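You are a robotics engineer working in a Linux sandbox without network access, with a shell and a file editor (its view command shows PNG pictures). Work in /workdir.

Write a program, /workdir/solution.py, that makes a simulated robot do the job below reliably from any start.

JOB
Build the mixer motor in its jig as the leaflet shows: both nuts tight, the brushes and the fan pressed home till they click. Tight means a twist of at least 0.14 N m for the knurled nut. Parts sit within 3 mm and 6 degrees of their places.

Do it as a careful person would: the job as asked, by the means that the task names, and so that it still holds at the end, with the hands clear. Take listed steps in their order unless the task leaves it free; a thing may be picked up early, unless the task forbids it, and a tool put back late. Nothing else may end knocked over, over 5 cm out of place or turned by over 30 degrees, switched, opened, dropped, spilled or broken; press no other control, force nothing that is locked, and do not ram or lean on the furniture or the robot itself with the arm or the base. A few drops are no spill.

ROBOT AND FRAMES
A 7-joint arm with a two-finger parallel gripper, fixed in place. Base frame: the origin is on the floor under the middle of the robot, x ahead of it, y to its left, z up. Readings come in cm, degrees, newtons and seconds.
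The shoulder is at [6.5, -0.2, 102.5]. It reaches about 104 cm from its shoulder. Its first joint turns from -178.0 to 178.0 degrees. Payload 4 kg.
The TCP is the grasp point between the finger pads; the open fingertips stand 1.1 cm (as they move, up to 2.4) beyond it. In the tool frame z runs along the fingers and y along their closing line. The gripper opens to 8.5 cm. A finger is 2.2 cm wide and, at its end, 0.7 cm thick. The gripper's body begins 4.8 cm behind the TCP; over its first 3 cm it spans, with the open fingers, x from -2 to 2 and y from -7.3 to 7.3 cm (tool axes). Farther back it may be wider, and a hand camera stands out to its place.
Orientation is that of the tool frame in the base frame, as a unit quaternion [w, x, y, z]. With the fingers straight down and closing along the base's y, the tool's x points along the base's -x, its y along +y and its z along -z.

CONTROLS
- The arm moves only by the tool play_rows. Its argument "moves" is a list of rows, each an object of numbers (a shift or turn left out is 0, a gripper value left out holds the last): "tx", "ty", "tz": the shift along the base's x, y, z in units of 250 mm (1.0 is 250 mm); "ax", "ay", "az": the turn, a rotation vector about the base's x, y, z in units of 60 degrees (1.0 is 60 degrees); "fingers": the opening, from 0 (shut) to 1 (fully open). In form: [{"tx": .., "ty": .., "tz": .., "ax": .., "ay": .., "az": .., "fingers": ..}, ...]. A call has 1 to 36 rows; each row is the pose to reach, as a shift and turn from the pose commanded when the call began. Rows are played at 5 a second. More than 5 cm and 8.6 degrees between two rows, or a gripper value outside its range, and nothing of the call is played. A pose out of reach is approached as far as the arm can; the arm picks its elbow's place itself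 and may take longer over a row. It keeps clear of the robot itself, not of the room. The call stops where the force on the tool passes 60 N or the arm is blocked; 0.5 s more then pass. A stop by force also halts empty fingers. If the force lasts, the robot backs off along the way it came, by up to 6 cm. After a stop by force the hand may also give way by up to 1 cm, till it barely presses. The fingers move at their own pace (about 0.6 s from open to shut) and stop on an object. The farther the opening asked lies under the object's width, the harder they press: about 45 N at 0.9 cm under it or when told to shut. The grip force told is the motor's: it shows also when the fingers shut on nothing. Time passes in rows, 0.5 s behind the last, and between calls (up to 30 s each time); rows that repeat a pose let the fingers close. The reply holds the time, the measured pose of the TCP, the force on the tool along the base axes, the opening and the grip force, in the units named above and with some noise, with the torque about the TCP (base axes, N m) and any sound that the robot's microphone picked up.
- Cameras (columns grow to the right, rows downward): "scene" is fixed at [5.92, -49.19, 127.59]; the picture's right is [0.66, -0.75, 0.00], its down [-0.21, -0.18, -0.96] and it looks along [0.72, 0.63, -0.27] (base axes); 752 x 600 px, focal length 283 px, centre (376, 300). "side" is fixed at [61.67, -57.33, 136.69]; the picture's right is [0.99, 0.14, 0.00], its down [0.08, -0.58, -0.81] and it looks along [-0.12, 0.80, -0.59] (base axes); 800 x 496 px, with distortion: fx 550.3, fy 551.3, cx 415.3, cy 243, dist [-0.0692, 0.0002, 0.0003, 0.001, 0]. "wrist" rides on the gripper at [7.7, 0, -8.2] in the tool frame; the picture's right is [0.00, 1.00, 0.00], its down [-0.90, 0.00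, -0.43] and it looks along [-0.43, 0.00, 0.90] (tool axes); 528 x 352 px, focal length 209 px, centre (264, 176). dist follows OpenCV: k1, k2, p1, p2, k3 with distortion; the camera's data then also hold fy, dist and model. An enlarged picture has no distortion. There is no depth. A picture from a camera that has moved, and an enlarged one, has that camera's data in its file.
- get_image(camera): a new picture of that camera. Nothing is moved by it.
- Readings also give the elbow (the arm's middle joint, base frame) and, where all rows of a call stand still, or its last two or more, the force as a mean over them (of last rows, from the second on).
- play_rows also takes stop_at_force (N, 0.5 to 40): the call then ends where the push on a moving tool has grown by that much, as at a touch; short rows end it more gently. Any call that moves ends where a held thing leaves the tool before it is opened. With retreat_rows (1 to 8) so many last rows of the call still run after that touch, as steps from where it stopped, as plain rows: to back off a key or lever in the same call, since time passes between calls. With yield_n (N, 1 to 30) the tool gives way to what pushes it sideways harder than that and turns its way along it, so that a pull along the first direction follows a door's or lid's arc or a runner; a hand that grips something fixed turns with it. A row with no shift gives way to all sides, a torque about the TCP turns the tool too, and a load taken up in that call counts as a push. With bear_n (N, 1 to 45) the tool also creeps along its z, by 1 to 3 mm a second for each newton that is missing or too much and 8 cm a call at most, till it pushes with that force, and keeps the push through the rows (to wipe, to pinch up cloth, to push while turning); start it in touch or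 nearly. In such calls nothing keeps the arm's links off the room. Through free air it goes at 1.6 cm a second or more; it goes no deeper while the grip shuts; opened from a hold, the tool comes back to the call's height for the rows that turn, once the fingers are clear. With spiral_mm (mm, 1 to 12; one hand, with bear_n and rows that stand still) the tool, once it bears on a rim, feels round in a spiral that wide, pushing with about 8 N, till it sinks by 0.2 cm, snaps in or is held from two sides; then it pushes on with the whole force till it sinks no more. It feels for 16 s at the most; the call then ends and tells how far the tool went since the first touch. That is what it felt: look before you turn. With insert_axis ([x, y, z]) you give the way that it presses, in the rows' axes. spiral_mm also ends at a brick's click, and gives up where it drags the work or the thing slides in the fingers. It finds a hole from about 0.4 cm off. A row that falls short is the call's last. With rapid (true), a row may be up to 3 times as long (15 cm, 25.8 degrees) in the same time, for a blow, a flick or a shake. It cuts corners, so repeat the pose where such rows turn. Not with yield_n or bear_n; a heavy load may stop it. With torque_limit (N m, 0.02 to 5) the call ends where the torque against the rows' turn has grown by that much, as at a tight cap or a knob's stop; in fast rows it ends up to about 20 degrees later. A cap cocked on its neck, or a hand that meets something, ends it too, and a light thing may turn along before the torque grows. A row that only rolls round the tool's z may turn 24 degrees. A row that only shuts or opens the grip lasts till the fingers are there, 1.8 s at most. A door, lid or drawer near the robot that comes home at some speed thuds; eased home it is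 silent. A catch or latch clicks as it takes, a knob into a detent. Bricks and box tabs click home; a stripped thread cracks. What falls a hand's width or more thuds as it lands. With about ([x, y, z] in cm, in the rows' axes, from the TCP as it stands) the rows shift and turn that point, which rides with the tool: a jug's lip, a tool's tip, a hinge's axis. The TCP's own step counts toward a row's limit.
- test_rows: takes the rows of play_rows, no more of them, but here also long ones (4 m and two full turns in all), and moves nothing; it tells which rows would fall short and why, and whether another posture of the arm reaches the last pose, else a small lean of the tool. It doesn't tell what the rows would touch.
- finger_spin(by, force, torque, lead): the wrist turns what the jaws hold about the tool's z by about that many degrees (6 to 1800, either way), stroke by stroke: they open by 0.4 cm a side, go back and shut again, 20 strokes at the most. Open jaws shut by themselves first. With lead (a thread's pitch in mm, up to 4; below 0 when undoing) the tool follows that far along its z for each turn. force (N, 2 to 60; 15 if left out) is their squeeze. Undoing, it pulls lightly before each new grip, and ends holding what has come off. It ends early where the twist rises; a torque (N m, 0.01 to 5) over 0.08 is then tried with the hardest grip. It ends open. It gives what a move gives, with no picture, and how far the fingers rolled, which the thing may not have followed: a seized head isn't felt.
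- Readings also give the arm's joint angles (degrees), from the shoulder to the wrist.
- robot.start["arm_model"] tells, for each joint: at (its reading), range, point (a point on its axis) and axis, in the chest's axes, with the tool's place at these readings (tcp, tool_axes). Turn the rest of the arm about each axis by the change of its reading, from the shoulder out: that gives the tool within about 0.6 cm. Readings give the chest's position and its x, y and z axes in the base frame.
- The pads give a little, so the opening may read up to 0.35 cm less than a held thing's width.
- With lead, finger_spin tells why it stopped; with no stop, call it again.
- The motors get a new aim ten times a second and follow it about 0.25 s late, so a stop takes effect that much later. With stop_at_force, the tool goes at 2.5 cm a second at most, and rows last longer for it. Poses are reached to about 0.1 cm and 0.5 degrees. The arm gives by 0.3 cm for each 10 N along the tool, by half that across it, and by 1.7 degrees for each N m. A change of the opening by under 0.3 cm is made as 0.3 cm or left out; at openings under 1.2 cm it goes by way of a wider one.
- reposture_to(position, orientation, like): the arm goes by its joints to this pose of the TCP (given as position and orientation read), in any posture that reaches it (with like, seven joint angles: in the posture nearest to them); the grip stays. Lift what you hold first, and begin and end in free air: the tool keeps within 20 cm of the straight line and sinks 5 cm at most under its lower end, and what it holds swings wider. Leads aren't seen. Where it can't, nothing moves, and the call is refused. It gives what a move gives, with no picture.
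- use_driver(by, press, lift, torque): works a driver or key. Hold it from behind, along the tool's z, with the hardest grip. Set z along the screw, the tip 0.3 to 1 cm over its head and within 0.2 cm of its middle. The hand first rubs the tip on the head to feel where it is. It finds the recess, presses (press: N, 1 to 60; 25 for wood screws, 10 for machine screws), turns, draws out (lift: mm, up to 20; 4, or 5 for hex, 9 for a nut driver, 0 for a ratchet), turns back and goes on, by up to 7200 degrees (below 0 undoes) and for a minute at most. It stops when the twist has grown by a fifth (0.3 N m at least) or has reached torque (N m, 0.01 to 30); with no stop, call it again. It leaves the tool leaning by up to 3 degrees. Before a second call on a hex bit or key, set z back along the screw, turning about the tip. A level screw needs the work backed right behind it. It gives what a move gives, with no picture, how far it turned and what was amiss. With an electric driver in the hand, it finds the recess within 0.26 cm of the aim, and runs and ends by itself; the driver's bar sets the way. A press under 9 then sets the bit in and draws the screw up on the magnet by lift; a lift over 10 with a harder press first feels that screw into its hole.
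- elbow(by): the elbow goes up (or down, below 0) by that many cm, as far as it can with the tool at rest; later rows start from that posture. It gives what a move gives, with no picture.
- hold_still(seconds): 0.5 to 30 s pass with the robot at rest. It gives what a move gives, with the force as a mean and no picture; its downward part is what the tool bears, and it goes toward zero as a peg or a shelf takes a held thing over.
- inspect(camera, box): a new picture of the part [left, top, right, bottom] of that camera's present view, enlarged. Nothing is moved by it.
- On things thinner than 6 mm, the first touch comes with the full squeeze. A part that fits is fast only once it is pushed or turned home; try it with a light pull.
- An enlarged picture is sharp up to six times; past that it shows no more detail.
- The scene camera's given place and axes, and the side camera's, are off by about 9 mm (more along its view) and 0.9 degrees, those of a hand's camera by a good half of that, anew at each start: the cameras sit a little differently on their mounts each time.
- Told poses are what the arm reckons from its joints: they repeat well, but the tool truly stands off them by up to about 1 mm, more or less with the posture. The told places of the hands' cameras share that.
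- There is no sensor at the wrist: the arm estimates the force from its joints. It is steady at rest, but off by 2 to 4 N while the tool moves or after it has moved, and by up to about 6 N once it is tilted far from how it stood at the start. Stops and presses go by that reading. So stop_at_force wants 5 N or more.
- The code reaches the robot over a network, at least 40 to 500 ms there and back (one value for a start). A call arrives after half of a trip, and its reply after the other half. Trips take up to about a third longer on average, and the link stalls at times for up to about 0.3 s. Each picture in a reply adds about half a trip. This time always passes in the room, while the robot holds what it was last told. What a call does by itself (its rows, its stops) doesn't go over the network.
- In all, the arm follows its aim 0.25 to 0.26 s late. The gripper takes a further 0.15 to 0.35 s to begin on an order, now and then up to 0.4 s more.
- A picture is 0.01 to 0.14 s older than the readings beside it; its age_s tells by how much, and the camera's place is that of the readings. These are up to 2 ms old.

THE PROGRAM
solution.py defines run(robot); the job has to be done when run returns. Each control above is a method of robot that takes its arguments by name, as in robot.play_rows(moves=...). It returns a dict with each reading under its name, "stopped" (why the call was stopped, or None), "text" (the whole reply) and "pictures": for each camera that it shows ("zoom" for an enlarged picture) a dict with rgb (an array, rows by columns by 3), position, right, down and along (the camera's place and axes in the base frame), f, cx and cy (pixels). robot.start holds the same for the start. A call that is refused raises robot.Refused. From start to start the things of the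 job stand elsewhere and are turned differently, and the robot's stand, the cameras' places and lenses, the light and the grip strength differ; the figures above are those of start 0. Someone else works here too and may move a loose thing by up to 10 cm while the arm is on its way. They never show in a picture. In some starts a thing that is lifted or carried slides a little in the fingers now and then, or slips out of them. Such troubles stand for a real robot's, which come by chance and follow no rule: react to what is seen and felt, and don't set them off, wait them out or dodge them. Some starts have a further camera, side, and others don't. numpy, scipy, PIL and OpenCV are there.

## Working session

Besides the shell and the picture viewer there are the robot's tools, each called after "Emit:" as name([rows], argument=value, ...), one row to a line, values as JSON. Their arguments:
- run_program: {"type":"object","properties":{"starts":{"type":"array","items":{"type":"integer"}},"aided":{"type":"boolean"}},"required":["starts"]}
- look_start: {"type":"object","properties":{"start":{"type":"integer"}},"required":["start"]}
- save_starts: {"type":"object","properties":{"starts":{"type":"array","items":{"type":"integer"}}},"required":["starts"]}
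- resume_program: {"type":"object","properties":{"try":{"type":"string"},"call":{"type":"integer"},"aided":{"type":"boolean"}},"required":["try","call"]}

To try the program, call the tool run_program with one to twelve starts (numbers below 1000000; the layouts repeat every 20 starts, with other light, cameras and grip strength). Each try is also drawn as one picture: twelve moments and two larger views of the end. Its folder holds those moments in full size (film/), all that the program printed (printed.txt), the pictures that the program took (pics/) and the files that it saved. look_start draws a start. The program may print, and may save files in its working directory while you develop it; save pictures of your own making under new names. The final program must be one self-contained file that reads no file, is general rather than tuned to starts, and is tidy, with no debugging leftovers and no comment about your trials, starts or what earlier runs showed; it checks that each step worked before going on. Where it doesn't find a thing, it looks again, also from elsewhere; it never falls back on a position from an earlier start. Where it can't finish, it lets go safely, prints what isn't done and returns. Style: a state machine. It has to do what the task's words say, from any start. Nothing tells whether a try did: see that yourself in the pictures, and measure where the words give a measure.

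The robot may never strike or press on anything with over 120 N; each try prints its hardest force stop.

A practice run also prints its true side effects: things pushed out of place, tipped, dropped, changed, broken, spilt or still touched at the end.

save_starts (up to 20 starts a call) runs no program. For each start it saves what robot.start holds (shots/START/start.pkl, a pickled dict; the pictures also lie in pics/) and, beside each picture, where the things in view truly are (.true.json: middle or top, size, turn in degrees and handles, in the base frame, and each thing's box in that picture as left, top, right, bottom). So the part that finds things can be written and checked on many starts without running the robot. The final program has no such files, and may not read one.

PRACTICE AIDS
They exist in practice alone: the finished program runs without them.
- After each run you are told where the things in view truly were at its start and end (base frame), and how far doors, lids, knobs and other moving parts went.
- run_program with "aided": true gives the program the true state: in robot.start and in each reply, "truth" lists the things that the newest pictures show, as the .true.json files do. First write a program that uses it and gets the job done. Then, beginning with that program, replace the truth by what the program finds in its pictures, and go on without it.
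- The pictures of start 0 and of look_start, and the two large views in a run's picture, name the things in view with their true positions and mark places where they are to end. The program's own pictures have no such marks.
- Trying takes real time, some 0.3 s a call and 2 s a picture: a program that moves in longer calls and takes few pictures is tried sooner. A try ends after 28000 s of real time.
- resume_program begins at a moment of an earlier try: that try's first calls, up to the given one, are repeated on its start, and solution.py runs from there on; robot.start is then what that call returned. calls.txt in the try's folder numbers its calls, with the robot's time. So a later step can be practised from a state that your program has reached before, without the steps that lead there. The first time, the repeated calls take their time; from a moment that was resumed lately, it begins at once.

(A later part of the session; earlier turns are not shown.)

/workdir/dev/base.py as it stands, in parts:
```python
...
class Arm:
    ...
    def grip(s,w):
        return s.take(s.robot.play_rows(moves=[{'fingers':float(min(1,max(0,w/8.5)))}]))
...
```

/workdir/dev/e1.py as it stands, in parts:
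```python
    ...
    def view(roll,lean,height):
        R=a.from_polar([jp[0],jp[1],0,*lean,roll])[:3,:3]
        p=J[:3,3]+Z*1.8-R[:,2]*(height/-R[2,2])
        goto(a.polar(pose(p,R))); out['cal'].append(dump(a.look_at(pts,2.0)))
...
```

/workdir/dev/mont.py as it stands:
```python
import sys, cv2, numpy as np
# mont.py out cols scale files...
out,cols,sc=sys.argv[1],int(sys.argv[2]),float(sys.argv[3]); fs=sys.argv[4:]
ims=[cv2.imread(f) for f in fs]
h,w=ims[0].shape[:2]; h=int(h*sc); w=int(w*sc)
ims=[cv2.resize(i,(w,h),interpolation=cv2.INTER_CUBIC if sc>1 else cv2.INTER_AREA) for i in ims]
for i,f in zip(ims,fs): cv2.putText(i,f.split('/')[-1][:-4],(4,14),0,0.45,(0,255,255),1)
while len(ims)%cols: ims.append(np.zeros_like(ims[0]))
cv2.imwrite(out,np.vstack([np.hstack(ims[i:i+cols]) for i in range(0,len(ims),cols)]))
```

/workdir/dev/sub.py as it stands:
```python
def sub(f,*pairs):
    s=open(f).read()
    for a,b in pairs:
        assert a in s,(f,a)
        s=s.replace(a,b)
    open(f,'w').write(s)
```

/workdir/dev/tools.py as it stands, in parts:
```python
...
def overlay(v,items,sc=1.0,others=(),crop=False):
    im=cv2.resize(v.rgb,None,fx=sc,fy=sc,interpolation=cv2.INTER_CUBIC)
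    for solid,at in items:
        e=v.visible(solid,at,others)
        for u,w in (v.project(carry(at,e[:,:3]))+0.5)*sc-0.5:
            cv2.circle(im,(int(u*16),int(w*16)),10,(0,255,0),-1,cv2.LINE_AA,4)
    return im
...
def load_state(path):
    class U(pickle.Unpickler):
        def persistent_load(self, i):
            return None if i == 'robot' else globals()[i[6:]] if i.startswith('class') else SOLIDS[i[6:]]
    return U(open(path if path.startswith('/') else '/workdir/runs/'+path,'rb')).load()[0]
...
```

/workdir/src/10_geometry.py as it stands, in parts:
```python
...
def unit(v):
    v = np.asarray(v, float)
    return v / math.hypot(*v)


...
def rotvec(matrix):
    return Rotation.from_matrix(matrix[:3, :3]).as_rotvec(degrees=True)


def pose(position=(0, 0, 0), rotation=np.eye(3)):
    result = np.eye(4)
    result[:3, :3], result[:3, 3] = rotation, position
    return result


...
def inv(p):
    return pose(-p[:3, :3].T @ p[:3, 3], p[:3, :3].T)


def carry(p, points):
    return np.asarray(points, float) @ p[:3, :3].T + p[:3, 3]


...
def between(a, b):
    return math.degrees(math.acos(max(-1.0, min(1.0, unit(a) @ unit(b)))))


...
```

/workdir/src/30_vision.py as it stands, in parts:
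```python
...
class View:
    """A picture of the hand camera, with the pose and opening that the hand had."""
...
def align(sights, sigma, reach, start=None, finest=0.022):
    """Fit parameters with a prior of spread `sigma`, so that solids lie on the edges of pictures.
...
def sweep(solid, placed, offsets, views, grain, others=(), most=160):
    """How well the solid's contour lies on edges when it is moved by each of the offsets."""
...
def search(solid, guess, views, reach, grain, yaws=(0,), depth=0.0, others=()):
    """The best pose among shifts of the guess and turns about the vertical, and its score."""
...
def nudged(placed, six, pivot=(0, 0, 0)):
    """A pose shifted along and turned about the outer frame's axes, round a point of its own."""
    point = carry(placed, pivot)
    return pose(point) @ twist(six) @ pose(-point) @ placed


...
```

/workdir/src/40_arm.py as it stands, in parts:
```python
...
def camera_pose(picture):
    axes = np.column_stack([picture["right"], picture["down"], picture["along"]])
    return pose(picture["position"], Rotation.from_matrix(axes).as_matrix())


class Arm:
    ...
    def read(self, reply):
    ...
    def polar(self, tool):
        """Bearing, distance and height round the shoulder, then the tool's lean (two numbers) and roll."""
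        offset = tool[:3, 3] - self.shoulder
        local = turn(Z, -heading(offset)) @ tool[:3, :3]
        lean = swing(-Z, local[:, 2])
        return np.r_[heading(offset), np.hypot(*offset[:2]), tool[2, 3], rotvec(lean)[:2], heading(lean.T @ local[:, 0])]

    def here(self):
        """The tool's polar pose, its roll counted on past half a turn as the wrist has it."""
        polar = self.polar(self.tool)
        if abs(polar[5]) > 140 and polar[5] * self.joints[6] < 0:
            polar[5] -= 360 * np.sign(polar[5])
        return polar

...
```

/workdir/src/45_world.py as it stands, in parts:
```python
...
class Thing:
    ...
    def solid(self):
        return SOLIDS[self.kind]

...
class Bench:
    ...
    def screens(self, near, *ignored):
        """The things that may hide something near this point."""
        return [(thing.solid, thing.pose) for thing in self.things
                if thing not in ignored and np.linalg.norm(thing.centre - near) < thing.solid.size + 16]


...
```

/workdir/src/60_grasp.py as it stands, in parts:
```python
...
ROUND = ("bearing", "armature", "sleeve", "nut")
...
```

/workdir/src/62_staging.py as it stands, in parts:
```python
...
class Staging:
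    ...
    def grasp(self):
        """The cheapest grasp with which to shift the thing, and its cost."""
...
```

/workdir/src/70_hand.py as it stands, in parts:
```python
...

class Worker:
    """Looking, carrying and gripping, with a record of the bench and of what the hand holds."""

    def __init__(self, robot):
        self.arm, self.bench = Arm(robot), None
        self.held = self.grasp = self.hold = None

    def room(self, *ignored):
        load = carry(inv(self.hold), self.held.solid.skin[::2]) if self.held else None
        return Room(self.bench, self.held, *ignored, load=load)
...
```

```bash
cd /workdir && for s in 30 31 32 33 34 35 41 42; do echo "-- $s"; grep -h "in hand" runs/042_start$s/log.txt | awk '{k=$4; for(i=5;i<=6;i++) if($i!="share" && $(i-1)!="share" && i==5) k=k" "$i; for(i=1;i<=NF;i++) if($i=="share") s=$(i+1); if(k!=last){printf "\n%s:", k}; printf " %s", s; last=k}' | tr '\n' ';' ; echo; done
```

```text
-- 30
;lower bracket: 0.61 0.64 0.61;bearing: 0.80 0.84 0.88;air baffle: 0.59 0.59 0.43;field coil: 0.52 0.63 0.58;armature: 0.53 0.57 0.51 0.68 0.73 0.68
-- 31
;lower bracket: 0.66 0.67 0.68;bearing: 0.78 0.87 0.85;air baffle: 0.66 0.66 0.65;field coil: 0.48 0.67 0.57;armature: 0.47 0.52 0.40 0.67 0.69 0.71;sleeve: 0.66 0.68 0.73 0.69 0.66 0.71;upper bracket: 0.57 0.52 0.54;bearing: 0.72 0.75 0.77;nut: 0.78 0.75 0.67 0.75 0.71 0.70;brush: 0.60 0.66 0.65 0.57 0.66 0.64;fan: 0.76 0.70 0.78
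-- 32
;lower bracket: 0.69 0.69 0.71;bearing: 0.77 0.89 0.88;air baffle: 0.65 0.67 0.66 0.66 0.67 0.62;field coil: 0.55 0.67 0.61;armature: 0.47 0.52 0.49 0.59 0.69 0.73;sleeve: 0.82 0.79 0.71 0.73 0.84 0.71;upper bracket: 0.57 0.49 0.58;bearing: 0.74 0.75 0.75;nut: 0.71 0.74 0.68 0.75 0.71 0.71;brush: 0.60 0.67 0.64 0.61 0.66 0.73;fan: 0.80 0.76 0.77
-- 33
;lower bracket: 0.60 0.62 0.63;bearing: 0.78 0.90 0.89;air baffle: 0.62 0.58 0.59;field coil: 0.57 0.66 0.33
-- 34
;lower bracket: 0.66 0.67 0.64;bearing: 0.80 0.89 0.89;air baffle: 0.64 0.64 0.60;field coil: 0.50 0.62 0.61;armature: 0.45 0.50 0.46 0.44 0.59 0.62;sleeve: 0.73 0.71 0.69 0.70 0.74 0.65;upper bracket: 0.60 0.53 0.22
-- 35
;lower bracket: 0.55 0.56 0.67;bearing: 0.74 0.90 0.88
-- 41
;lower bracket: 0.67 0.69 0.70;bearing: 0.80 0.82 0.85;air baffle: 0.68 0.65 0.61;field coil: 0.54 0.64 0.62;armature: 0.63 0.69 0.65;sleeve: 0.76 0.75 0.72 0.77 0.79 0.79;upper bracket: 0.52 0.49 0.53;bearing: 0.76 0.74 0.76;nut: 0.76 0.72 0.71 0.78 0.69 0.73;brush: 0.59 0.70 0.60 0.57 0.71 0.76;fan: 0.74 0.71 0.82
-- 42
;lower bracket: 0.62 0.64 0.68;bearing: 0.78 0.79 0.72;air baffle: 0.64 0.66 0.63;field coil: 0.46 0.64 0.56;armature: 0.53 0.23 0.14;sleeve: 0.76 0.90 0.85 0.74 0.80 0.81 0.76 0.67 0.67
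```

```bash
cd /workdir && python dev/mont.py /tmp/m1.png 3 0.85 runs/042_start42/n0306_inhand.jpg runs/042_start42/n0308_inhand.jpg runs/042_start42/n0311_inhand.jpg runs/042_start30/n0*inhand.jpg 2>&1 | head -3; ls runs/042_start30/*inhand* | head -12; cat runs/042_start42/calls.txt | sed -n 305,314p | cut -c1-200; ls runs/042_start42 | grep -v "^[ns][0-9]"; ls runs/042_start42/pics | head -5; cat dev/tools.py
```

```text
runs/042_start30/n0079_inhand.jpg
runs/042_start30/n0081_inhand.jpg
runs/042_start30/n0083_inhand.jpg
runs/042_start30/n0110_inhand.jpg
runs/042_start30/n0112_inhand.jpg
runs/042_start30/n0114_inhand.jpg
runs/042_start30/n0161_inhand.jpg
runs/042_start30/n0163_inhand.jpg
runs/042_start30/n0165_inhand.jpg
runs/042_start30/n0223_inhand.jpg
runs/042_start30/n0225_inhand.jpg
runs/042_start30/n0227_inhand.jpg
305 581.8 s play_rows
306 582.2 s inspect
307 584.5 s play_rows
308 585.0 s inspect
309 593.6 s play_rows
310 600.6 s play_rows
311 601.0 s inspect
312 601.6 s inspect
313 603.0 s play_rows
314 604.7 s play_rows
calls.txt
film
film.png
log.txt
pics
printed.txt
solution.py
000_scene.json
000_scene.png
000_side.json
000_side.png
000_wrist.json
import sys, pickle, glob, json
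sys.path.insert(0,'/workdir/dev')
_src=''.join(open(f).read() for f in sorted(glob.glob('/workdir/src/*.py')))
exec(compile(_src,'all_src','exec'),globals())
np.set_printoptions(precision=3,suppress=True,linewidth=200)
M0=pose([7.557,-0.03,-8.234],np.array([[0,1,0],[-0.90265,0,-0.43037],[-0.43037,0,0.90265]]).T)
class E:
    mount=M0.copy(); doubt=0.6
def campose(z):
    return pose(z['position'],Rotation.from_matrix(np.column_stack([z['right'],z['down'],z['along']])).as_matrix())
def mkview(z,eye=E): return View(z,campose(z)@inv(M0),z.get('w',8.5),eye)
def rectify(v,frame,half,res=0.02,grid=1.0):
    hx,hy=half
    xs=np.arange(-hx,hx,res); ys=np.arange(hy,-hy,-res)
    P=np.stack(np.meshgrid(xs,ys,[0.]),-1)[:,:,0]
    px=v.project(carry(frame,P)).astype(np.float32)
    im=cv2.remap(v.rgb,px[...,0],px[...,1],cv2.INTER_CUBIC)
    if grid:
        o=im.copy()
        for g in np.arange(-20,20,grid):
            c=(255,0,0) if abs(g)<1e-6 else (0,255,0)
            cv2.line(o,(int(round((g+hx)/res)),0),(int(round((g+hx)/res)),5000),c,1); cv2.line(o,(0,int(round((hy-g)/res))),(5000,int(round((hy-g)/res))),c,1)
        im=cv2.addWeighted(im,0.7,o,0.3,0)
    return im
def overlay(v,items,sc=1.0,others=(),crop=False):
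    im=cv2.resize(v.rgb,None,fx=sc,fy=sc,interpolation=cv2.INTER_CUBIC)
    for solid,at in items:
        e=v.visible(solid,at,others)
        for u,w in (v.project(carry(at,e[:,:3]))+0.5)*sc-0.5:
            cv2.circle(im,(int(u*16),int(w*16)),10,(0,255,0),-1,cv2.LINE_AA,4)
    return im
def sheet(ims,cols,out='/tmp/m1.png'):
    h=max(i.shape[0] for i in ims); w=max(i.shape[1] for i in ims)
    ims=[np.pad(i,((0,h-i.shape[0]),(0,w-i.shape[1]),(0,0))) for i in ims]
    while len(ims)%cols: ims.append(np.zeros_like(ims[0]))
    cv2.imwrite(out,np.vstack([np.hstack(ims[i:i+cols]) for i in range(0,len(ims),cols)])[...,::-1])
def loop_report(solid,pairs,spread=0.04):
    """per rim: outward and height correction from (view,pose) pairs"""
    for k,prism in enumerate(solid.prisms):
        for t,z in ((0,prism.z0),(1,prism.z1)):
            p,n=prism.outline(0.02); tree=cKDTree(np.c_[p+n*prism.flare*t,np.full(len(p),z)])
            trs=[]
            for v,at in pairs:
                e=v.visible(solid,at); d,i=tree.query(e[:,:3]); m=(d<0.015)&(abs(e[:,5])<0.1)
                if m.sum()<5: continue
                e=e[m]; nn=np.c_[n[i[m]],np.zeros(m.sum())]
                tc=inv(v.camera)@at; tr=Trace(v,e,tc,0.2)
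                J=[]
                for dd in (nn,np.tile(Z,(len(nn),1))):
                    J.append(((v.pixels(carry(tc,e[:,:3]+1e-3*dd))-tr.origin)*tr.normal).sum(1)/1e-3)
                trs.append((tr,np.stack(J,1)))
            if not trs: continue
            x=np.zeros(2)
            for sp in (spread,spread,spread,spread*.6,spread*.6,0.015,0.015,0.015):
                A=np.eye(2)*0.3; b=-0.3*x; W=[]
                for tr,J in trs:
                    g,w=tr.match(J@x,sp); Jc=J/tr.scale; A=A+Jc.T@(Jc*w[:,None]); b=b+Jc.T@(g*w); W.append(w)
                x=x+np.linalg.solve(A,b)
            W=np.concatenate(W); size=2*(prism.half+prism.flare*t)
            if W.mean()>0.15: print(f'  {k} {"cut" if prism.cut else "add"} at {prism.at} size {size} -> {size+2*x[0]}  z {z:.2f} -> {z+x[1]:.3f}  n={len(W)} w={W.mean():.2f}')
def load_state(path):
    class U(pickle.Unpickler):
        def persistent_load(self, i):
            return None if i == 'robot' else globals()[i[6:]] if i.startswith('class') else SOLIDS[i[6:]]
    return U(open(path if path.startswith('/') else '/workdir/runs/'+path,'rb')).load()[0]
NAMES = {"lower bracket": "lower bracket", "sealed bearing": "bearing", "mixer armature": "armature", "air baffle": "air baffle", "field coil": "field coil", "upper bracket": "upper bracket", "spacer sleeve": "sleeve", "knurled nut": "nut", "carbon brush": "brush", "cooling fan": "fan", "drilled block": "block", "parts board": "board", "leaflet": "leaflet"}
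def note(*a,**k): pass
def from_truth(t):
    kind = NAMES.get(t['name'])
    if not kind: return None
    R = turn(Z, t['yaw']); c = np.array(t['centre'], float)
    if kind == 'leaflet': return Thing(kind, pose(np.r_[c[:2], 72] - R @ Y * 9.65, R @ turn(X, 62.5)))
    if kind == 'brush': R = turn(Z, t['yaw'] + 90)
    elif t['tilt'] > 5: R = R @ turn(X, t['tilt'])
    th=Thing(kind, pose(c - R @ SOLIDS[kind].middle, R)); th.tilt=t['tilt']
    return th
def load_data(path):
    d=pickle.load(open(path+'/data.pkl','rb')); eye=Eye(d['told']); eye.mount=d['mount']; eye.doubt=0.25
    def mk(z): return View(dict(z,rgb=cv2.imdecode(z['png'],1)),z['tool'],z['w'],eye)
    d['eye']=eye; d['survey']=[mk(z) for z in d['survey']]; d['mk']=mk
    d['things']=[x for x in map(from_truth,d.get('truth2',d['truth'])) if x]
    return d
```

```bash
cd /workdir && python dev/mont.py /tmp/m1.png 3 0.9 runs/042_start42/n0306_inhand.jpg runs/042_start42/n0308_inhand.jpg runs/042_start42/n0311_inhand.jpg runs/042_start30/n0163_inhand.jpg runs/042_start30/n0165_inhand.jpg runs/042_start33/n0203_inhand.jpg; ls runs/042_start42/pics | sed -n 60,70p; ls runs/042_start42/pics | wc -l; cat runs/042_start42/pics/$(ls runs/042_start42/pics | grep json | sed -n 50p)
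```

```text
068_zoom.png
070_zoom.json
070_zoom.png
073_zoom.json
073_zoom.png
075_zoom.json
075_zoom.png
078_zoom.json
078_zoom.png
080_zoom.json
080_zoom.png
304
{"position": [44.85, 33.66, 87.32], "right": [0.4455, -0.8953, -0.0036], "down": [-0.884, -0.4392, -0.1601], "along": [0.1416, 0.0745, -0.9871], "f": 1244.9, "cx": 270.0, "cy": -173.0, "age_s": 0.024}
```

View /tmp/m1.png

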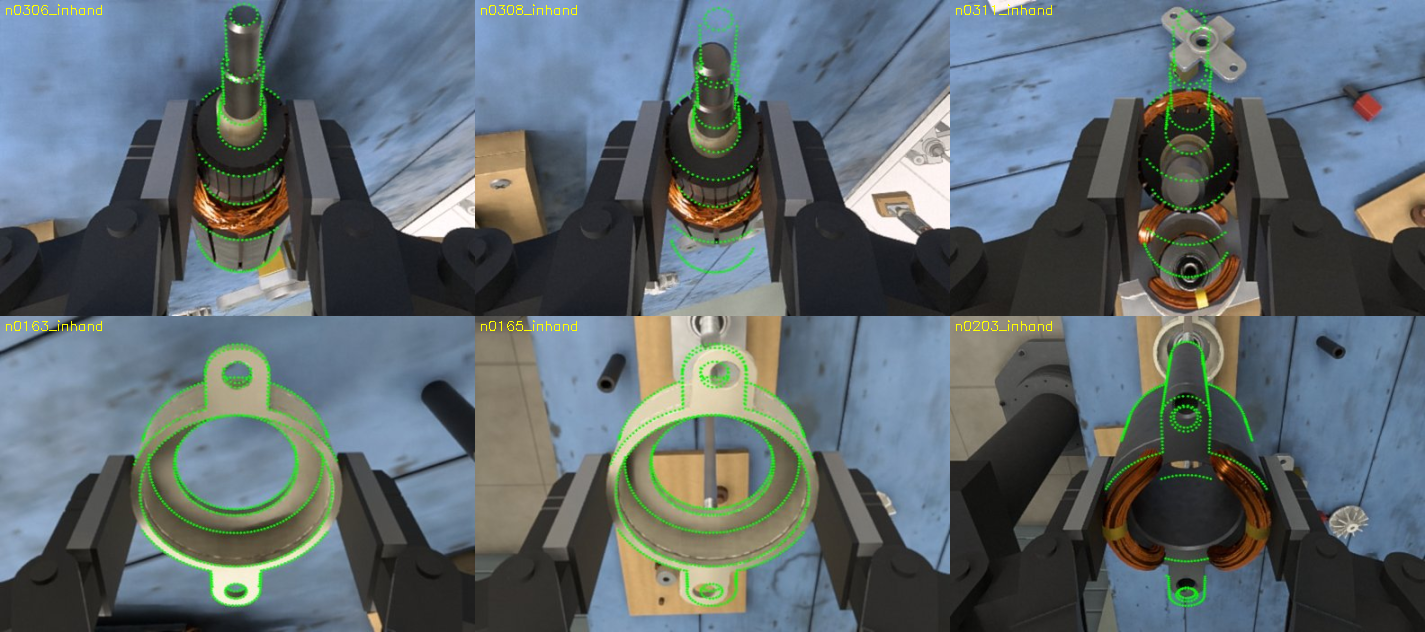

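```bash
cd /workdir && grep -h "verified" runs/042_start*/log.txt | sed 's/  */ /g; s/\[ /[/g' | awk '{l=$0; sub(/.*verified /,"",l); k=l; sub(/ share.*/,"",k); s=l; sub(/.*share /,"",s); sub(/ at.*/,"",s); m=l; sub(/.*moved /,"",m); sub(/ TRUE.*/,"",m); print k "|" s "|" m}' | sort | awk -F'|' '{ if($1!=last) printf "\n%s:", $1; printf " %s %s;", $2, $3; last=$1}' | cut -c1-520; echo; ./lg 042 33 128 143 "^$" 130; ./lg 042 35 140 165 "push" 150
```

```text
air baffle: 0.14 [-0.07 0.01 0.07] rot [-0.75 0.14 0.88]; 0.65 [-0.03 0.04 0.01] rot [0.05 -0.04 -0.2 ]; 0.65 [-0.08 0.02 0.01] rot [-0.15 -0.33 -0.23]; 0.65 [0.04 -0.03 0.02] rot [-0.45 0.26 -0.12]; 0.66 [0. 0.08 0.03] rot [-0.22 0. 0.06]; 0.66 [0.02 0.05 0.02] rot [-0.4 0.07 0.18]; 0.69 [-0.05 -0.02 0.04] rot [0.11 -0.08 -0.07];
armature: 0.22 [0.04 0.03 0.01] rot [1.17 0.04 -0. ]; 0.48 [-0.08 -0.03 0.01] rot [-0.64 0.56 0.01]; 0.52 [0.03 0.05 -0.04] rot [0.13 0.3 0. ]; 0.53 [0.01 0.01 -0.02] rot [0.01 -0.12 -0. ]; 0.56 [0.02 -0. 0.01] rot [-0.21 0.03 0. ];
bearing: 0.76 [-0.02 0.02 -0.03] rot [-0.25 -0.21 0. ]; 0.76 [0.01 0.02 -0.03] rot [0.52 -0.21 -0. ]; 0.76 [0.02 0.04 -0. ] rot [0.61 -0.28 -0. ]; 0.77 [0.01 0.04 -0.01] rot [0.68 -0.09 -0. ]; 0.78 [0.01 0.03 -0.04] rot [1.13 -0.3 -0. ]; 0.78 [0.03 0.01 -0.01] rot [0.41 -0.49 0. ]; 0.79 [-0. 0.04 -0.02] rot [-0.04 -0.53 -0. ]; 0.80 [-0.04 0.03 -0.02] rot [-0.26 0.29 -0. ]; 0.80 [0.01 0. -0.02] rot [-0.13 -0.56 0. ]; 0.80 [0.03 0.05 0.04] rot [-0.27 0.53 -0. ]; 0.81 [0.06 0.11 -0.02] rot [0.83 -1.45 -0.01];
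brush: 0.55 [-0.05 -0.04 0.06] rot [-1.19 -0.29 -0.23]; 0.55 [0.07 0.04 0.01] rot [0.85 -0.5 -0.36]; 0.56 [0.07 0.01 0.03] rot [-0.27 -0.16 -0.11]; 0.57 [-0.02 -0.02 0.05] rot [0.91 -1.43 0.03]; 0.59 [-0.06 -0.03 -0.04] rot [3.33 1.41 -0.62]; 0.59 [0.06 0.06 0. ] rot [-0.23 -0.74 0.37];
fan: 0.73 [0.02 0.05 0.13] rot [0.16 -0.35 0.82]; 0.74 [-0.07 0.04 0.09] rot [-0.01 0.08 1.2 ]; 0.79 [0.01 0.08 0.11] rot [0.02 -0.02 0.45];
field coil: 0.53 [0.06 0.01 -0.15] rot [-0.44 0.16 -0.22]; 0.57 [-0.03 -0.03 -0.12] rot [-1.96 -0.81 -0.11]; 0.59 [-0.05 0.03 -0.14] rot [-0.16 0.13 0.13]; 0.62 [-0.01 0.02 -0.15] rot [-0.65 0.1 0.23]; 0.62 [0.03 -0.02 -0.15] rot [-0.4 -0.18 0.18]; 0.62 [0.04 -0.01 -0.13] rot [-0.64 0.1 0.88];
lower bracket: 0.55 [-0.07 -0.06 0.08] rot [0.17 -0.32 0. ]; 0.55 [0.05 0.05 0.06] rot [-0.22 0.11 0.01]; 0.59 [0.01 -0.03 0.08] rot [0.04 -0.17 -0.02]; 0.60 [-0.03 -0.02 0.05] rot [-0.06 -0. 0.12]; 0.60 [0.01 0.01 0.04] rot [0.1 -0.02 -0.34]; 0.62 [-0.05 0.01 0.06] rot [0. -0.08 0.01]; 0.62 [0.03 -0.03 0.06] rot [-0.09 -0.1 -0.04]; 0.62 [0.04 -0.03 0.08] rot [0. -0.09 0.03];
nut: 0.63 [-0.06 0.05 0.04] rot [1.31 0.04 0. ]; 0.65 [-0.02 0.1 0.03] rot [2.35 -0.13 -0. ]; 0.67 [-0.02 0.05 0.02] rot [-1.28 -0.17 0. ]; 0.67 [0.02 0.07 0.07] rot [-0.5 -1.63 -0. ]; 0.70 [0.04 0.08 0.04] rot [-1.09 -1.37 0. ]; 0.74 [-0.02 0.07 -0.02] rot [0.28 -1.12 -0. ];
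sleeve: 0.78 [-0.02 0.04 -0.04] rot [-0.23 0.01 0. ]; 0.78 [0.01 -0.04 -0.08] rot [0.05 -0.02 0. ]; 0.79 [0.02 -0. -0.08] rot [-0.42 -0.1 -0. ]; 0.79 [0.02 0.02 -0.11] rot [-0.12 0.33 -0. ]; 0.80 [0.05 -0.04 -0.1 ] rot [-0.08 0.15 0. ]; 0.81 [-0.01 -0.01 -0.06] rot [-0.46 0.28 -0. ]; 0.83 [-0.03 0.06 -0.06] rot [0.12 -0.01 -0. ]; 0.87 [-0.01 0.06 -0.09] rot [0.58 -0.24 0. ];
upper bracket: 0.60 [-0.04 0.03 -0.04] rot [0.44 -0.14 0.05]; 0.68 [0.01 0.08 -0.08] rot [0.01 -0.03 0.04]; 0.68 [0.05 0.03 -0.01] rot [0.02 -0.27 0.28];

[131] push short=0.40 off=[0.07 -0.01 0.] force=[-0.3 1.5 1.1] sound=[]
[132] push short=0.37 off=[0.03 -0.03 -0.] force=[-0.7 1.6 4.6] sound=[]
[133] push short=0.18 off=[-0. -0.08 -0.] force=[-0.5 3. 5.2] sound=[]
[134] push short=0.07 off=[-0.04 0.01 0.] force=[-3. 1.8 9.9] sound=[]
[135] push short=0.06 off=[-0.04 0.02 0.] force=[-4.1 0.5 14.6] sound=[]
[136] push short=0.05 off=[-0.04 0.02 0.] force=[-3.4 -1. 18.3] sound=[]
[137] push short=0.05 off=[-0.03 0.02 0.] force=[-5. -2.4 24.6] sound=[]
[138] push short=0.04 off=[-0.03 0.02 0.] force=[-5.8 -3.1 28.3] sound=[]
[139] push short=0.04 off=[-0.02 0.02 0.] force=[-5.3 -3.8 31.6] sound=[]
[140] push short=0.03 off=[-0.02 0.02 0.] force=[-6.7 -5.3 37.7] sound=[]
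[141] STOP play_rows stopped in row 2: the force on the tool passed its limit at 60 N (the readings are from after the stop); the 
[141] push short=0.05 off=[0.03 -0.01 -0.] force=[-4.5 1.9 3.3] sound=[]
[142] push short=0.04 off=[0.04 -0.08 -0.] force=[-4.8 0.8 6.7] sound=[]
[143] push short=0.03 off=[0.04 -0.07 -0.] force=[-6.5 0.5 12.5] sound=[]
[153] seated off=[-0.09 0.07 0.03]
[155] JOINTS [28.5, 36.1, -43.7, 94.1, -152.3, -61.0, 86.1]
[156] JOINTS [28.5, 36.2, -43.7, 94.2, -152.2, -60.9, 86.0]
[158] JOINTS [22.7, 80.8, -118.1, 91.4, -100.8, -117.3, 174.9]
[159] JOINTS [21.3, 82.1, -114.0, 93.9, -100.0, -113.1, 175.0]
[160] anchor x=[0.01 0. -0.03 0.03 0. -0.21] share=0.68
[160] anchor x=[0.05 -0.1 -0.01 0.01 -0.02 -0.06] share=0.68
[161] JOINTS [21.3, 82.1, -114.1, 93.9, -100.0, -113.1, 175.0]
[161] verified bearing share 0.79 at [31.58 38.79 75.03] moved [-0. 0.04 -0.02] rot [-0.04 -0.53 -0.] TRUE [31.7, 38.7, 75.1] tilt 0 local=[-0.03 0.03
[161] == choose air baffle t=280
[162] JOINTS [21.3, 82.1, -114.1, 93.9, -100.0, -113.1, 175.0]
[163] JOINTS [36.9, 87.2, -117.6, 85.2, -90.6, -117.5, 175.4]
[164] JOINTS [58.6, 84.2, -107.5, 70.8, -89.9, -108.5, 175.2]
[164] TROUBLE in choose: the arm fell short 
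[164] == recover air baffle t=282
[164] == choose air baffle t=282
[165] JOINTS [58.5, 84.1, -107.5, 70.8, -89.9, -108.4, 175.2]
```

```bash
cd /workdir && python - <<'E'
exec(open('dev/sub.py').read())
sub('src/70_hand.py',
('''class Worker:
    """Looking''','''def fit_in_hand(view, thing, grip, guess, screens, slide, tilt):
    """The pose of a held thing and the share of its contour found: near the guess, unless it has plainly slid."""
    axes, pivot = view.tool[:3, :3], (*grip.at, (grip.z0 + grip.z1) / 2)
    span = np.arange(-20, 21) * 0.11
    offsets = np.array([(x, 0, z) for x in span for z in span + 0.5]) @ axes.T

    def moved(placed, offset, pitch, roll, lean=0.0):
        return nudged(placed, np.r_[offset, axes[:, :2] @ (lean, pitch) + placed[:3, 2] * roll], pivot)

    def fit(start, frame, sigma):
        def placing(x):
            return moved(start, frame @ x[:3], *x[3:])

        x, share = align([(view, thing.solid, placing, screens)], (*sigma, 0.4), 0.3)
        return placing(x), share

    def scan(start, angles):
        tried = [moved(start, np.zeros(3), *pair) for pair in angles]
        scores = np.array([sweep(thing.solid, placed, offsets, [view], 0.11, screens) for placed in tried])
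        best, offset = np.unravel_index(scores.argmax(), scores.shape)
        return pose(offsets[offset]) @ tried[best]

    step = float(np.clip(18 / thing.solid.size, 2.5, 8))
    slid = scan(guess, [(pitch, 0) for pitch in np.arange(-round(45 / step), round(45 / step) + 1) * step])
    if thing.kind not in ROUND:
        slid = scan(slid, [(0, roll) for roll in np.arange(-5, 6) * 2.5])
        slid = scan(slid, [(pitch, 0) for pitch in np.arange(-3, 4) * step])
    near, far = fit(guess, np.eye(3), (*slide, tilt, 1.0)), fit(slid, axes, (0.3, 0.05, 0.3, 4, 3))
    note("hand fit", near=near[1], far=far[1])
    return far if far[1] > near[1] + 0.05 else near


class Worker:
    """Looking'''))
E
cat > dev/t_hand.py <<'E'
exec(open('/workdir/dev/tools.py').read())
import re,time
run=sys.argv[1]; d=f'/workdir/runs/{run}'
states=sorted(glob.glob(d+'/s0*.pkl'))
R={}
def note(w,**k): R.update(k)
out=[]
for f in sorted(glob.glob(d+'/n*_inhand.jpg')):
    n=int(re.search(r'n(\d+)_in',f).group(1))
    st=[s for s in states if int(re.search(r's(\d+)_',s.split('/')[-1]).group(1))<n][-1]
    job=load_state(st)
    if not job.held: continue
    j=json.load(open(f'{d}/pics/{n:03d}_zoom.json')); j['rgb']=cv2.imread(f'{d}/pics/{n:03d}_zoom.png')[...,::-1]
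    v=View(j,camera_pose(j)@inv(job.arm.eye.told),job.arm.opening,job.arm.eye)
    guess=v.tool@inv(job.hold); t=time.time()
    placed,share=fit_in_hand(v,job.held,job.grasp.grip,guess,job.bench.screens(guess[:3,3],job.held),(0.03,0.03,0.3),2.0)
    piv=(*job.grasp.grip.at,job.grasp.grip.z1)
    mv=(carry(placed,piv)-carry(guess,piv))@v.tool[:3,:3]; ro=rotvec(placed@inv(guess))@v.tool[:3,:3]
    flag=R['far']>R['near']+0.05
    if flag or len(sys.argv)>2: print(run[-2:],n,job.held.kind,f"{R['near']:.2f} {R['far']:.2f}",np.round(mv,2),np.round(ro,1),f'{time.time()-t:.1f}s')
    out.append(R['far']-R['near'])
    if flag: cv2.imwrite(f'/tmp/hand_{run[-2:]}_{n}.jpg',overlay(v,[(job.held.solid,placed)])[...,::-1])
print(run[-2:],'gains',np.round(sorted(out)[-5:],2),'losses',np.round(sorted(out)[:3],2))
E
rm -f /tmp/hand_*; nproc; for s in 30 31 32 33 34 35 41 42; do OMP_NUM_THREADS=1 python dev/t_hand.py 042_start$s > /tmp/th_$s.txt 2>&1 & done; wait; cat /tmp/th_*.txt
```

```text
2
Traceback (most recent call last):
  File "/workdir/dev/t_hand.py", line 13, in <module>
    j=json.load(open(f'{d}/pics/{n:03d}_zoom.json')); j['rgb']=cv2.imread(f'{d}/pics/{n:03d}_zoom.png')[...,::-1]
                ~~~~^^^^^^^^^^^^^^^^^^^^^^^^^^^^^^^
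FileNotFoundError: [Errno 2] No such file or directory: '/workdir/runs/042_start30/pics/081_zoom.json'
31 81 lower bracket 0.02 0.18 [1.18 0.04 4.47] [ -2.4 -35.8   7.7] 1.3s
Traceback (most recent call last):
  File "/workdir/dev/t_hand.py", line 13, in <module>
    j=json.load(open(f'{d}/pics/{n:03d}_zoom.json')); j['rgb']=cv2.imread(f'{d}/pics/{n:03d}_zoom.png')[...,::-1]
                ~~~~^^^^^^^^^^^^^^^^^^^^^^^^^^^^^^^
FileNotFoundError: [Errno 2] No such file or directory: '/workdir/runs/042_start31/pics/083_zoom.json'
Traceback (most recent call last):
  File "/workdir/dev/t_hand.py", line 13, in <module>
    j=json.load(open(f'{d}/pics/{n:03d}_zoom.json')); j['rgb']=cv2.imread(f'{d}/pics/{n:03d}_zoom.png')[...,::-1]
                ~~~~^^^^^^^^^^^^^^^^^^^^^^^^^^^^^^^
FileNotFoundError: [Errno 2] No such file or directory: '/workdir/runs/042_start32/pics/082_zoom.json'
Traceback (most recent call last):
  File "/workdir/dev/t_hand.py", line 13, in <module>
    j=json.load(open(f'{d}/pics/{n:03d}_zoom.json')); j['rgb']=cv2.imread(f'{d}/pics/{n:03d}_zoom.png')[...,::-1]
                ~~~~^^^^^^^^^^^^^^^^^^^^^^^^^^^^^^^
FileNotFoundError: [Errno 2] No such file or directory: '/workdir/runs/042_start33/pics/080_zoom.json'
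Traceback (most recent call last):
  File "/workdir/dev/t_hand.py", line 13, in <module>
    j=json.load(open(f'{d}/pics/{n:03d}_zoom.json')); j['rgb']=cv2.imread(f'{d}/pics/{n:03d}_zoom.png')[...,::-1]
                ~~~~^^^^^^^^^^^^^^^^^^^^^^^^^^^^^^^
FileNotFoundError: [Errno 2] No such file or directory: '/workdir/runs/042_start34/pics/082_zoom.json'
Traceback (most recent call last):
  File "/workdir/dev/t_hand.py", line 13, in <module>
    j=json.load(open(f'{d}/pics/{n:03d}_zoom.json')); j['rgb']=cv2.imread(f'{d}/pics/{n:03d}_zoom.png')[...,::-1]
                ~~~~^^^^^^^^^^^^^^^^^^^^^^^^^^^^^^^
FileNotFoundError: [Errno 2] No such file or directory: '/workdir/runs/042_start35/pics/086_zoom.json'
41 81 lower bracket 0.03 0.17 [ 3.34 -0.07  2.5 ] [ -0.7 -29.1   5.5] 1.7s
Traceback (most recent call last):
  File "/workdir/dev/t_hand.py", line 13, in <module>
    j=json.load(open(f'{d}/pics/{n:03d}_zoom.json')); j['rgb']=cv2.imread(f'{d}/pics/{n:03d}_zoom.png')[...,::-1]
                ~~~~^^^^^^^^^^^^^^^^^^^^^^^^^^^^^^^
FileNotFoundError: [Errno 2] No such file or directory: '/workdir/runs/042_start41/pics/083_zoom.json'
42 83 lower bracket 0.00 0.15 [ 0.81 -0.04  3.75] [-7.6  5.1 12.9] 0.6s
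Traceback (most recent call last):
  File "/workdir/dev/t_hand.py", line 13, in <module>
    j=json.load(open(f'{d}/pics/{n:03d}_zoom.json')); j['rgb']=cv2.imread(f'{d}/pics/{n:03d}_zoom.png')[...,::-1]
                ~~~~^^^^^^^^^^^^^^^^^^^^^^^^^^^^^^^
FileNotFoundError: [Errno 2] No such file or directory: '/workdir/runs/042_start42/pics/085_zoom.json'
```

```bash
cd /workdir && grep -c inspect runs/042_start30/calls.txt; ls runs/042_start30/pics/*zoom.json | wc -l; grep -n inspect runs/042_start30/calls.txt | sed -n '1,3p;36,42p' | tr '\n' ' '; ls runs/042_start30/pics | grep zoom.json | sed -n '1,3p;36,42p' | tr '\n' ' '
python - <<'E'
exec(open('/workdir/dev/sub.py').read())
sub('/workdir/dev/t_hand.py',
("out=[]\n","out=[]\nINS=[int(l.split()[0]) for l in open(d+'/calls.txt') if 'inspect' in l]; ZS=sorted(glob.glob(d+'/pics/*_zoom.json'),key=lambda p:int(p.split('/')[-1].split('_')[0]))\n"),
("j=json.load(open(f'{d}/pics/{n:03d}_zoom.json')); j['rgb']=cv2.imread(f'{d}/pics/{n:03d}_zoom.png')[...,::-1]","z=ZS[INS.index(n)]; j=json.load(open(z)); j['rgb']=cv2.imread(z[:-4]+'png')[...,::-1]"))
E
rm -f /tmp/hand_*; for s in 30 31 32 33 34 35 41 42; do OMP_NUM_THREADS=1 python dev/t_hand.py 042_start$s > /tmp/th_$s.txt 2>&1 & done; wait; tail -qn 6 /tmp/th_*.txt
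```

```text
83
83
2:2 4.7 s inspect 4:4 6.9 s inspect 6:6 9.1 s inspect 73:73 135.9 s inspect 76:76 140.3 s inspect 79:79 145.2 s inspect 81:81 147.5 s inspect 83:83 154.0 s inspect 84:84 154.5 s inspect 97:97 171.3 s inspect 002_zoom.json 005_zoom.json 007_zoom.json 090_zoom.json 093_zoom.json 097_zoom.json 099_zoom.json 102_zoom.json 103_zoom.json 117_zoom.json 30 165 air baffle 0.43 0.56 [-0.01  0.01 -0.02] [-0.  -0.2  4.2] 2.5s
30 gains [0.   0.   0.01 0.01 0.13] losses [-0.18 -0.06 -0.  ]
31 296 armature 0.41 0.49 [-0.21  0.02  0.34] [-0.8 -4.2  0. ] 1.4s
31 447 bearing 0.75 0.85 [-0.19  0.    0.27] [ 0.  -1.9  0. ] 0.2s
31 449 bearing 0.77 0.84 [-0.17  0.01  0.24] [-0.  -2.5 -0. ] 0.2s
31 gains [0.03 0.04 0.07 0.08 0.1 ] losses [-0.32 -0.28 -0.22]
32 480 bearing 0.75 0.84 [-0.2   0.    0.28] [-0.  -1.8 -0. ] 0.2s
32 482 bearing 0.75 0.83 [-0.19  0.    0.25] [-0. -2. -0.] 0.2s
32 616 brush 0.64 0.75 [ 0.24  0.   -0.27] [ 0.  -1.8 -0.2] 0.3s
32 gains [0.04 0.04 0.08 0.09 0.12] losses [-0.18 -0.17 -0.15]
33 203 field coil 0.33 0.60 [ 0.03 -0.    0.61] [ 0.3 -2.   0.5] 2.8s
33 gains [-0.   -0.    0.    0.    0.27] losses [-0.08 -0.   -0.  ]
34 238 armature 0.50 0.56 [-0.17 -0.01  0.18] [ 0.1 -2.7  0. ] 0.6s
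34 240 armature 0.45 0.56 [-0.18 -0.02  0.22] [ 0.2 -3.5  0. ] 0.6s
34 327 sleeve 0.65 0.73 [-0.08 -0.01  0.09] [-0.   0.2  0. ] 0.1s
34 361 upper bracket 0.22 0.52 [0.01 0.   0.98] [ 0.1 -0.2 -0.3] 2.8s
34 gains [0.04 0.06 0.08 0.11 0.31] losses [-0.26 -0.25 -0.17]
35 gains [-0.08 -0.    0.    0.  ] losses [-0.08 -0.    0.  ]
41 358 bearing 0.74 0.84 [-0.24 -0.    0.28] [-0.  -2.1 -0. ] 0.2s
41 550 brush 0.76 0.87 [ 0.24  0.   -0.31] [ 0.  -7.7 -0.1] 0.3s
41 gains [0.03 0.03 0.04 0.1  0.11] losses [-0.35 -0.33 -0.28]
42 308 armature 0.23 0.50 [ 0.04 -0.04 -0.62] [-0.4 13.5  0.1] 3.6s
42 311 armature 0.14 0.25 [-1.36 -0.03  0.93] [-0.2 30.5 -0. ] 2.4s
42 gains [0.02 0.03 0.03 0.11 0.27] losses [-0.44 -0.42 -0.18]
```

```bash
cd /workdir && python dev/mont.py /tmp/m1.png 3 0.9 /tmp/hand_42_308.jpg /tmp/hand_42_311.jpg /tmp/hand_33_203.jpg /tmp/hand_34_361.jpg /tmp/hand_41_358.jpg /tmp/hand_41_550.jpg
```

```text
(no output)
```

View /tmp/m1.png

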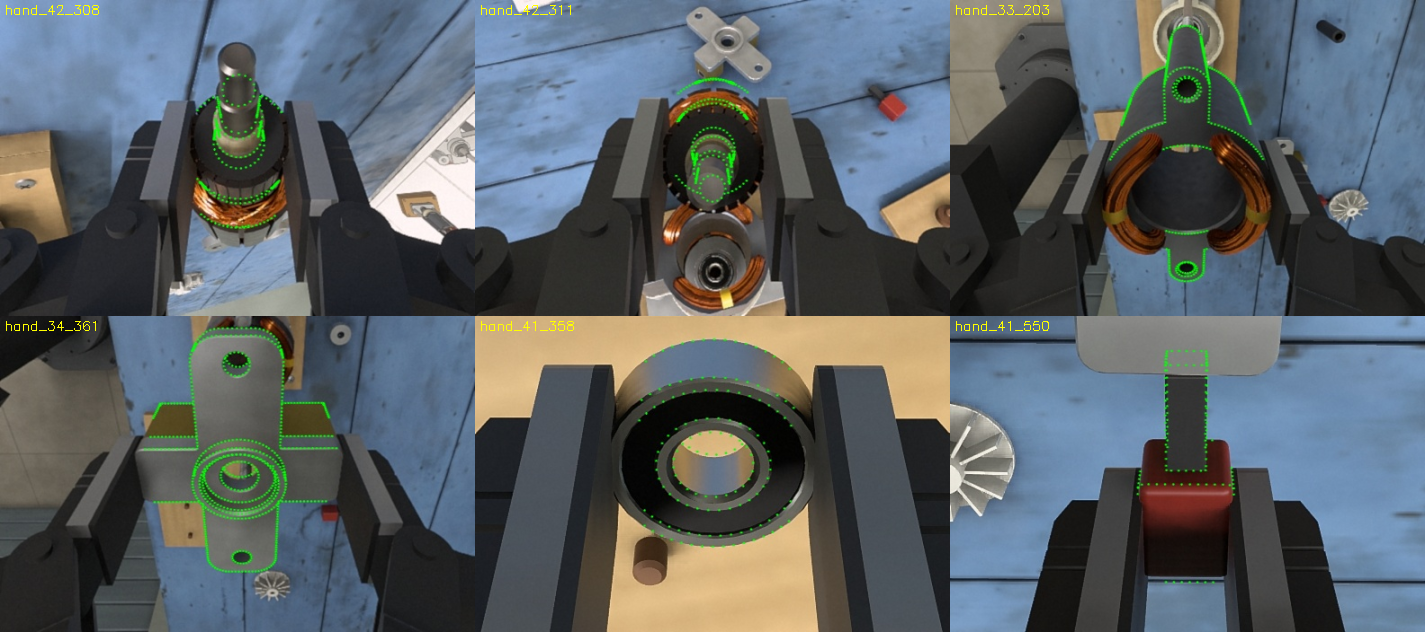

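```bash
cd /workdir && cat > /tmp/t.py <<'E'
exec(open('/workdir/dev/tools.py').read())
def fold(arm,tool):
    x,y,z=(tool[:3,3]-arm.hand*tool[:3,2]-arm.shoulder).tolist()
    out,length,a,b=math.hypot(x,y),math.hypot(x,y,z),arm.upper_arm,arm.forearm
    droop=math.acos(min(1,(b*b+length*length-a*a)/(2*b*length)))-math.asin(z/length)
    f=unit((x,y,-out*math.tan(droop))); n=unit((-y,x,0)); t=tool[:3,2]
    return between(f,t), math.degrees(math.atan2(t@np.cross(n,f),t@f)), out
d='/workdir/runs/042_start35'
INS=[int(l.split()[0]) for l in open(d+'/calls.txt') if 'inspect' in l]; ZS=sorted(glob.glob(d+'/pics/*_zoom.json'),key=lambda p:int(p.split('/')[-1].split('_')[0]))
st=sorted(glob.glob(d+'/s01[45]*'))
for s in st:
    job=load_state(s); print(s[-20:],job.arm.here(),job.arm.joints,np.round(fold(job.arm,job.arm.tool)))
for n,z in zip(INS,ZS):
    if 150<n<162:
        tool=camera_pose(json.load(open(z)))@inv(job.arm.eye.told); print(n,job.arm.polar(tool),np.round(fold(job.arm,tool)))
import itertools
for s in sorted(glob.glob('/workdir/runs/042_start*/s0*.pkl')):
    job=load_state(s); j=job.arm.joints
    if abs(j[4])>85 or j[5]<25: print(s[-28:],np.round(job.arm.here()),np.round(j),np.round(fold(job.arm,job.arm.tool)))
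print(pickle.load(open('/workdir/shots/0/start.pkl','rb'))['arm_model']['range'])
E
python /tmp/t.py 2>&1 | cut -c1-170 | head -40
```

```text
5/s0154_1_verify.pkl [ 56.864  45.881  82.03   -7.028 -34.782 -11.541] [34.9, 39.9, -39.8, 135.8, -53.3, -41.7, 42.2] [ 25. -23.  28.]
157 [ 55.917  46.41   90.798   0.064   0.    -69.502] [56. 56. 46.]
160 [56.796 46.472 90.833 -0.025 -0.277 57.017] [56. 56. 46.]
2_start30/s0100_1_choose.pkl [ 52.  42.  98.  -2. -30.  67.] [ 45.   3.  -9. 126.   8.  22.  59.] [22. 21. 26.]
42_start30/s0111_1_bring.pkl [ 32.  52.  80.   9. -34.  15.] [  1.  44. -32. 124. -23. -16.  52.] [ 20. -15.  35.]
2_start30/s0113_1_insert.pkl [ 50.  50.  79.  -3. -35.  -5.] [ 51.  39.  -2. 130. -12. -25.   6.] [ 24. -24.  32.]
042_start30/s0127_1_seat.pkl [ 50.  50.  78.  -3. -35.  -4.] [ 51.  41.  -2. 130. -12. -26.   6.] [ 26. -26.  33.]
2_start30/s0145_1_verify.pkl [ 50.  50.  82.  -3. -35.  -4.] [ 52.  34.  -0. 129. -13. -18.   7.] [ 18. -18.  33.]
042_start31/s0105_1_pick.pkl [ 34.  48.  81.   1. -30.  72.] [ 36.  33.   4. 130.  15. -13.  57.] [ 13. -13.  32.]
042_start31/s0105_1_plan.pkl [ 34.  48.  81.   1. -30.  72.] [ 36.  33.   4. 130.  15. -13.  57.] [ 13. -13.  32.]
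42_start31/s0111_1_bring.pkl [ 36.  52.  80.  -9. -34. -16.] [ 44.  38.   2. 126. -35. -20.  14.] [ 21. -17.  35.]
2_start31/s0113_1_insert.pkl [ 55.  51.  79.  -6. -35. -11.] [ 57.  39.  -5. 128. -29. -25.  15.] [ 23. -21.  33.]
042_start31/s0127_1_seat.pkl [ 55.  51.  78.  -6. -34. -11.] [ 56.  41.  -6. 128. -28. -26.  14.] [ 24. -23.  34.]
2_start31/s0148_1_verify.pkl [ 55.  51.  82.  -6. -34. -11.] [ 60.  34.  -2. 127. -32. -18.  17.] [ 18. -15.  34.]
042_start31/s0159_2_pick.pkl [ 91.  61.  83.   0. -45.  35.] [ 97.  42.   9. 117.  12. -24.  21.] [ 24. -24.  39.]
042_start31/s0159_2_plan.pkl [ 91.  61.  83.   0. -45.  35.] [ 97.  42.   9. 117.  12. -24.  21.] [ 24. -24.  39.]
_start31/s0167_2_recover.pkl [ 91.  61.  82.  -0. -45.  35.] [ 99.  42.  11. 117.  13. -25.  19.] [ 24. -24.  40.]
2_start31/s0167_2_survey.pkl [ 91.  61.  82.  -0. -45.  35.] [ 99.  42.  11. 117.  13. -25.  19.] [ 24. -24.  40.]
042_start31/s0223_2_pick.pkl [ 89.  68.  83.  -0. -45.  35.] [ 95.  46.   9. 105.  16. -16.  15.] [ 16. -16.  46.]
042_start31/s0223_2_plan.pkl [ 89.  68.  83.  -0. -45.  35.] [ 95.  46.   9. 105.  16. -16.  15.] [ 16. -16.  46.]
2_start31/s0337_5_choose.pkl [ 53.  43.  98.   1. -30. -67.] [ 59.   4.   8. 125.  -7.  22. -60.] [22. 22. 28.]
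042_start31/s0374_6_pick.pkl [ 40.  40.  83.   1. -15.  72.] [ 25.  26. -18. 127.  32.  15.  41.] [12. 12. 32.]
042_start31/s0374_6_plan.pkl [ 40.  40.  83.   1. -15.  72.] [ 25.  26. -18. 127.  32.  15.  41.] [12. 12. 32.]
42_start31/s0535_10_pick.pkl [ 40.  68.  80.  -1. -30. -71.] [ 45.  49.   8.  91. -23.  11. -52.] [11. 11. 52.]
42_start31/s0535_10_plan.pkl [ 40.  68.  80.  -1. -30. -71.] [ 45.  49.   8.  91. -23.  11. -52.] [11. 11. 52.]
42_start31/s0678_12_pick.pkl [ 32.  61.  78.  -1. -45. -36.] [ 32.  48.  -1. 117.  -4. -30. -32.] [ 30. -30.  39.]
42_start31/s0678_12_plan.pkl [ 32.  61.  78.  -1. -45. -36.] [ 32.  48.  -1. 117.  -4. -30. -32.] [ 30. -30.  39.]
2_start32/s0100_1_choose.pkl [ 53.  42.  98.  -1. -30.  67.] [ 51.   2.  -3. 126.   5.  23.  62.] [23. 23. 26.]
042_start32/s0125_1_pick.pkl [ 36.  47.  82.  -1. -30. -72.] [ 13.  35. -31. 129. -57. -21. -10.] [ 11. -11.  32.]
042_start32/s0125_1_plan.pkl [ 36.  47.  82.  -1. -30. -72.] [ 13.  35. -31. 129. -57. -21. -10.] [ 11. -11.  32.]
42_start32/s0131_1_bring.pkl [ 30.  52.  80.  30. -18.  60.] [-19.  55. -47. 104.   6.  24.  75.] [41. 23. 45.]
2_start32/s0133_1_insert.pkl [ 50.  50.  79.  -3. -35.  -5.] [ 64.  39.  16. 131.  11. -24. -21.] [ 24. -24.  32.]
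042_start32/s0147_1_seat.pkl [ 50.  50.  78.  -3. -36.  -5.] [ 64.  42.  16. 131.  10. -28. -21.] [ 28. -27.  32.]
2_start32/s0165_1_verify.pkl [ 50.  50.  82.  -3. -35.  -5.] [ 64.  34.  16. 130.  10. -19. -19.] [ 19. -19.  32.]
042_start32/s0176_2_pick.pkl [ 83.  63.  81.   0. -45.  35.] [ 98.  46.  21. 115.  24. -28.   4.] [ 25. -25.  41.]
042_start32/s0176_2_plan.pkl [ 83.  63.  81.   0. -45.  35.] [ 98.  46.  21. 115.  24. -28.   4.] [ 25. -25.  41.]
_start32/s0184_2_recover.pkl [ 83.  65.  84.   0. -30.  70.] [ 71.  44. -20.  94.  46.  17.  31.] [13. 13. 50.]
2_start32/s0184_2_survey.pkl [ 83.  65.  84.   0. -30.  70.] [ 71.  44. -20.  94.  46.  17.  31.] [13. 13. 50.]
042_start32/s0240_2_pick.pkl [ 82.  71.  82.   0. -45.  35.] [ 88.  50.  10.  98.  25. -14.   6.] [ 12. -12.  49.]
042_start32/s0240_2_plan.pkl [ 82.  71.  82.   0. -45.  35.] [ 88.  50.  10.  98.  25. -14.   6.] [ 12. -12.  49.]
```

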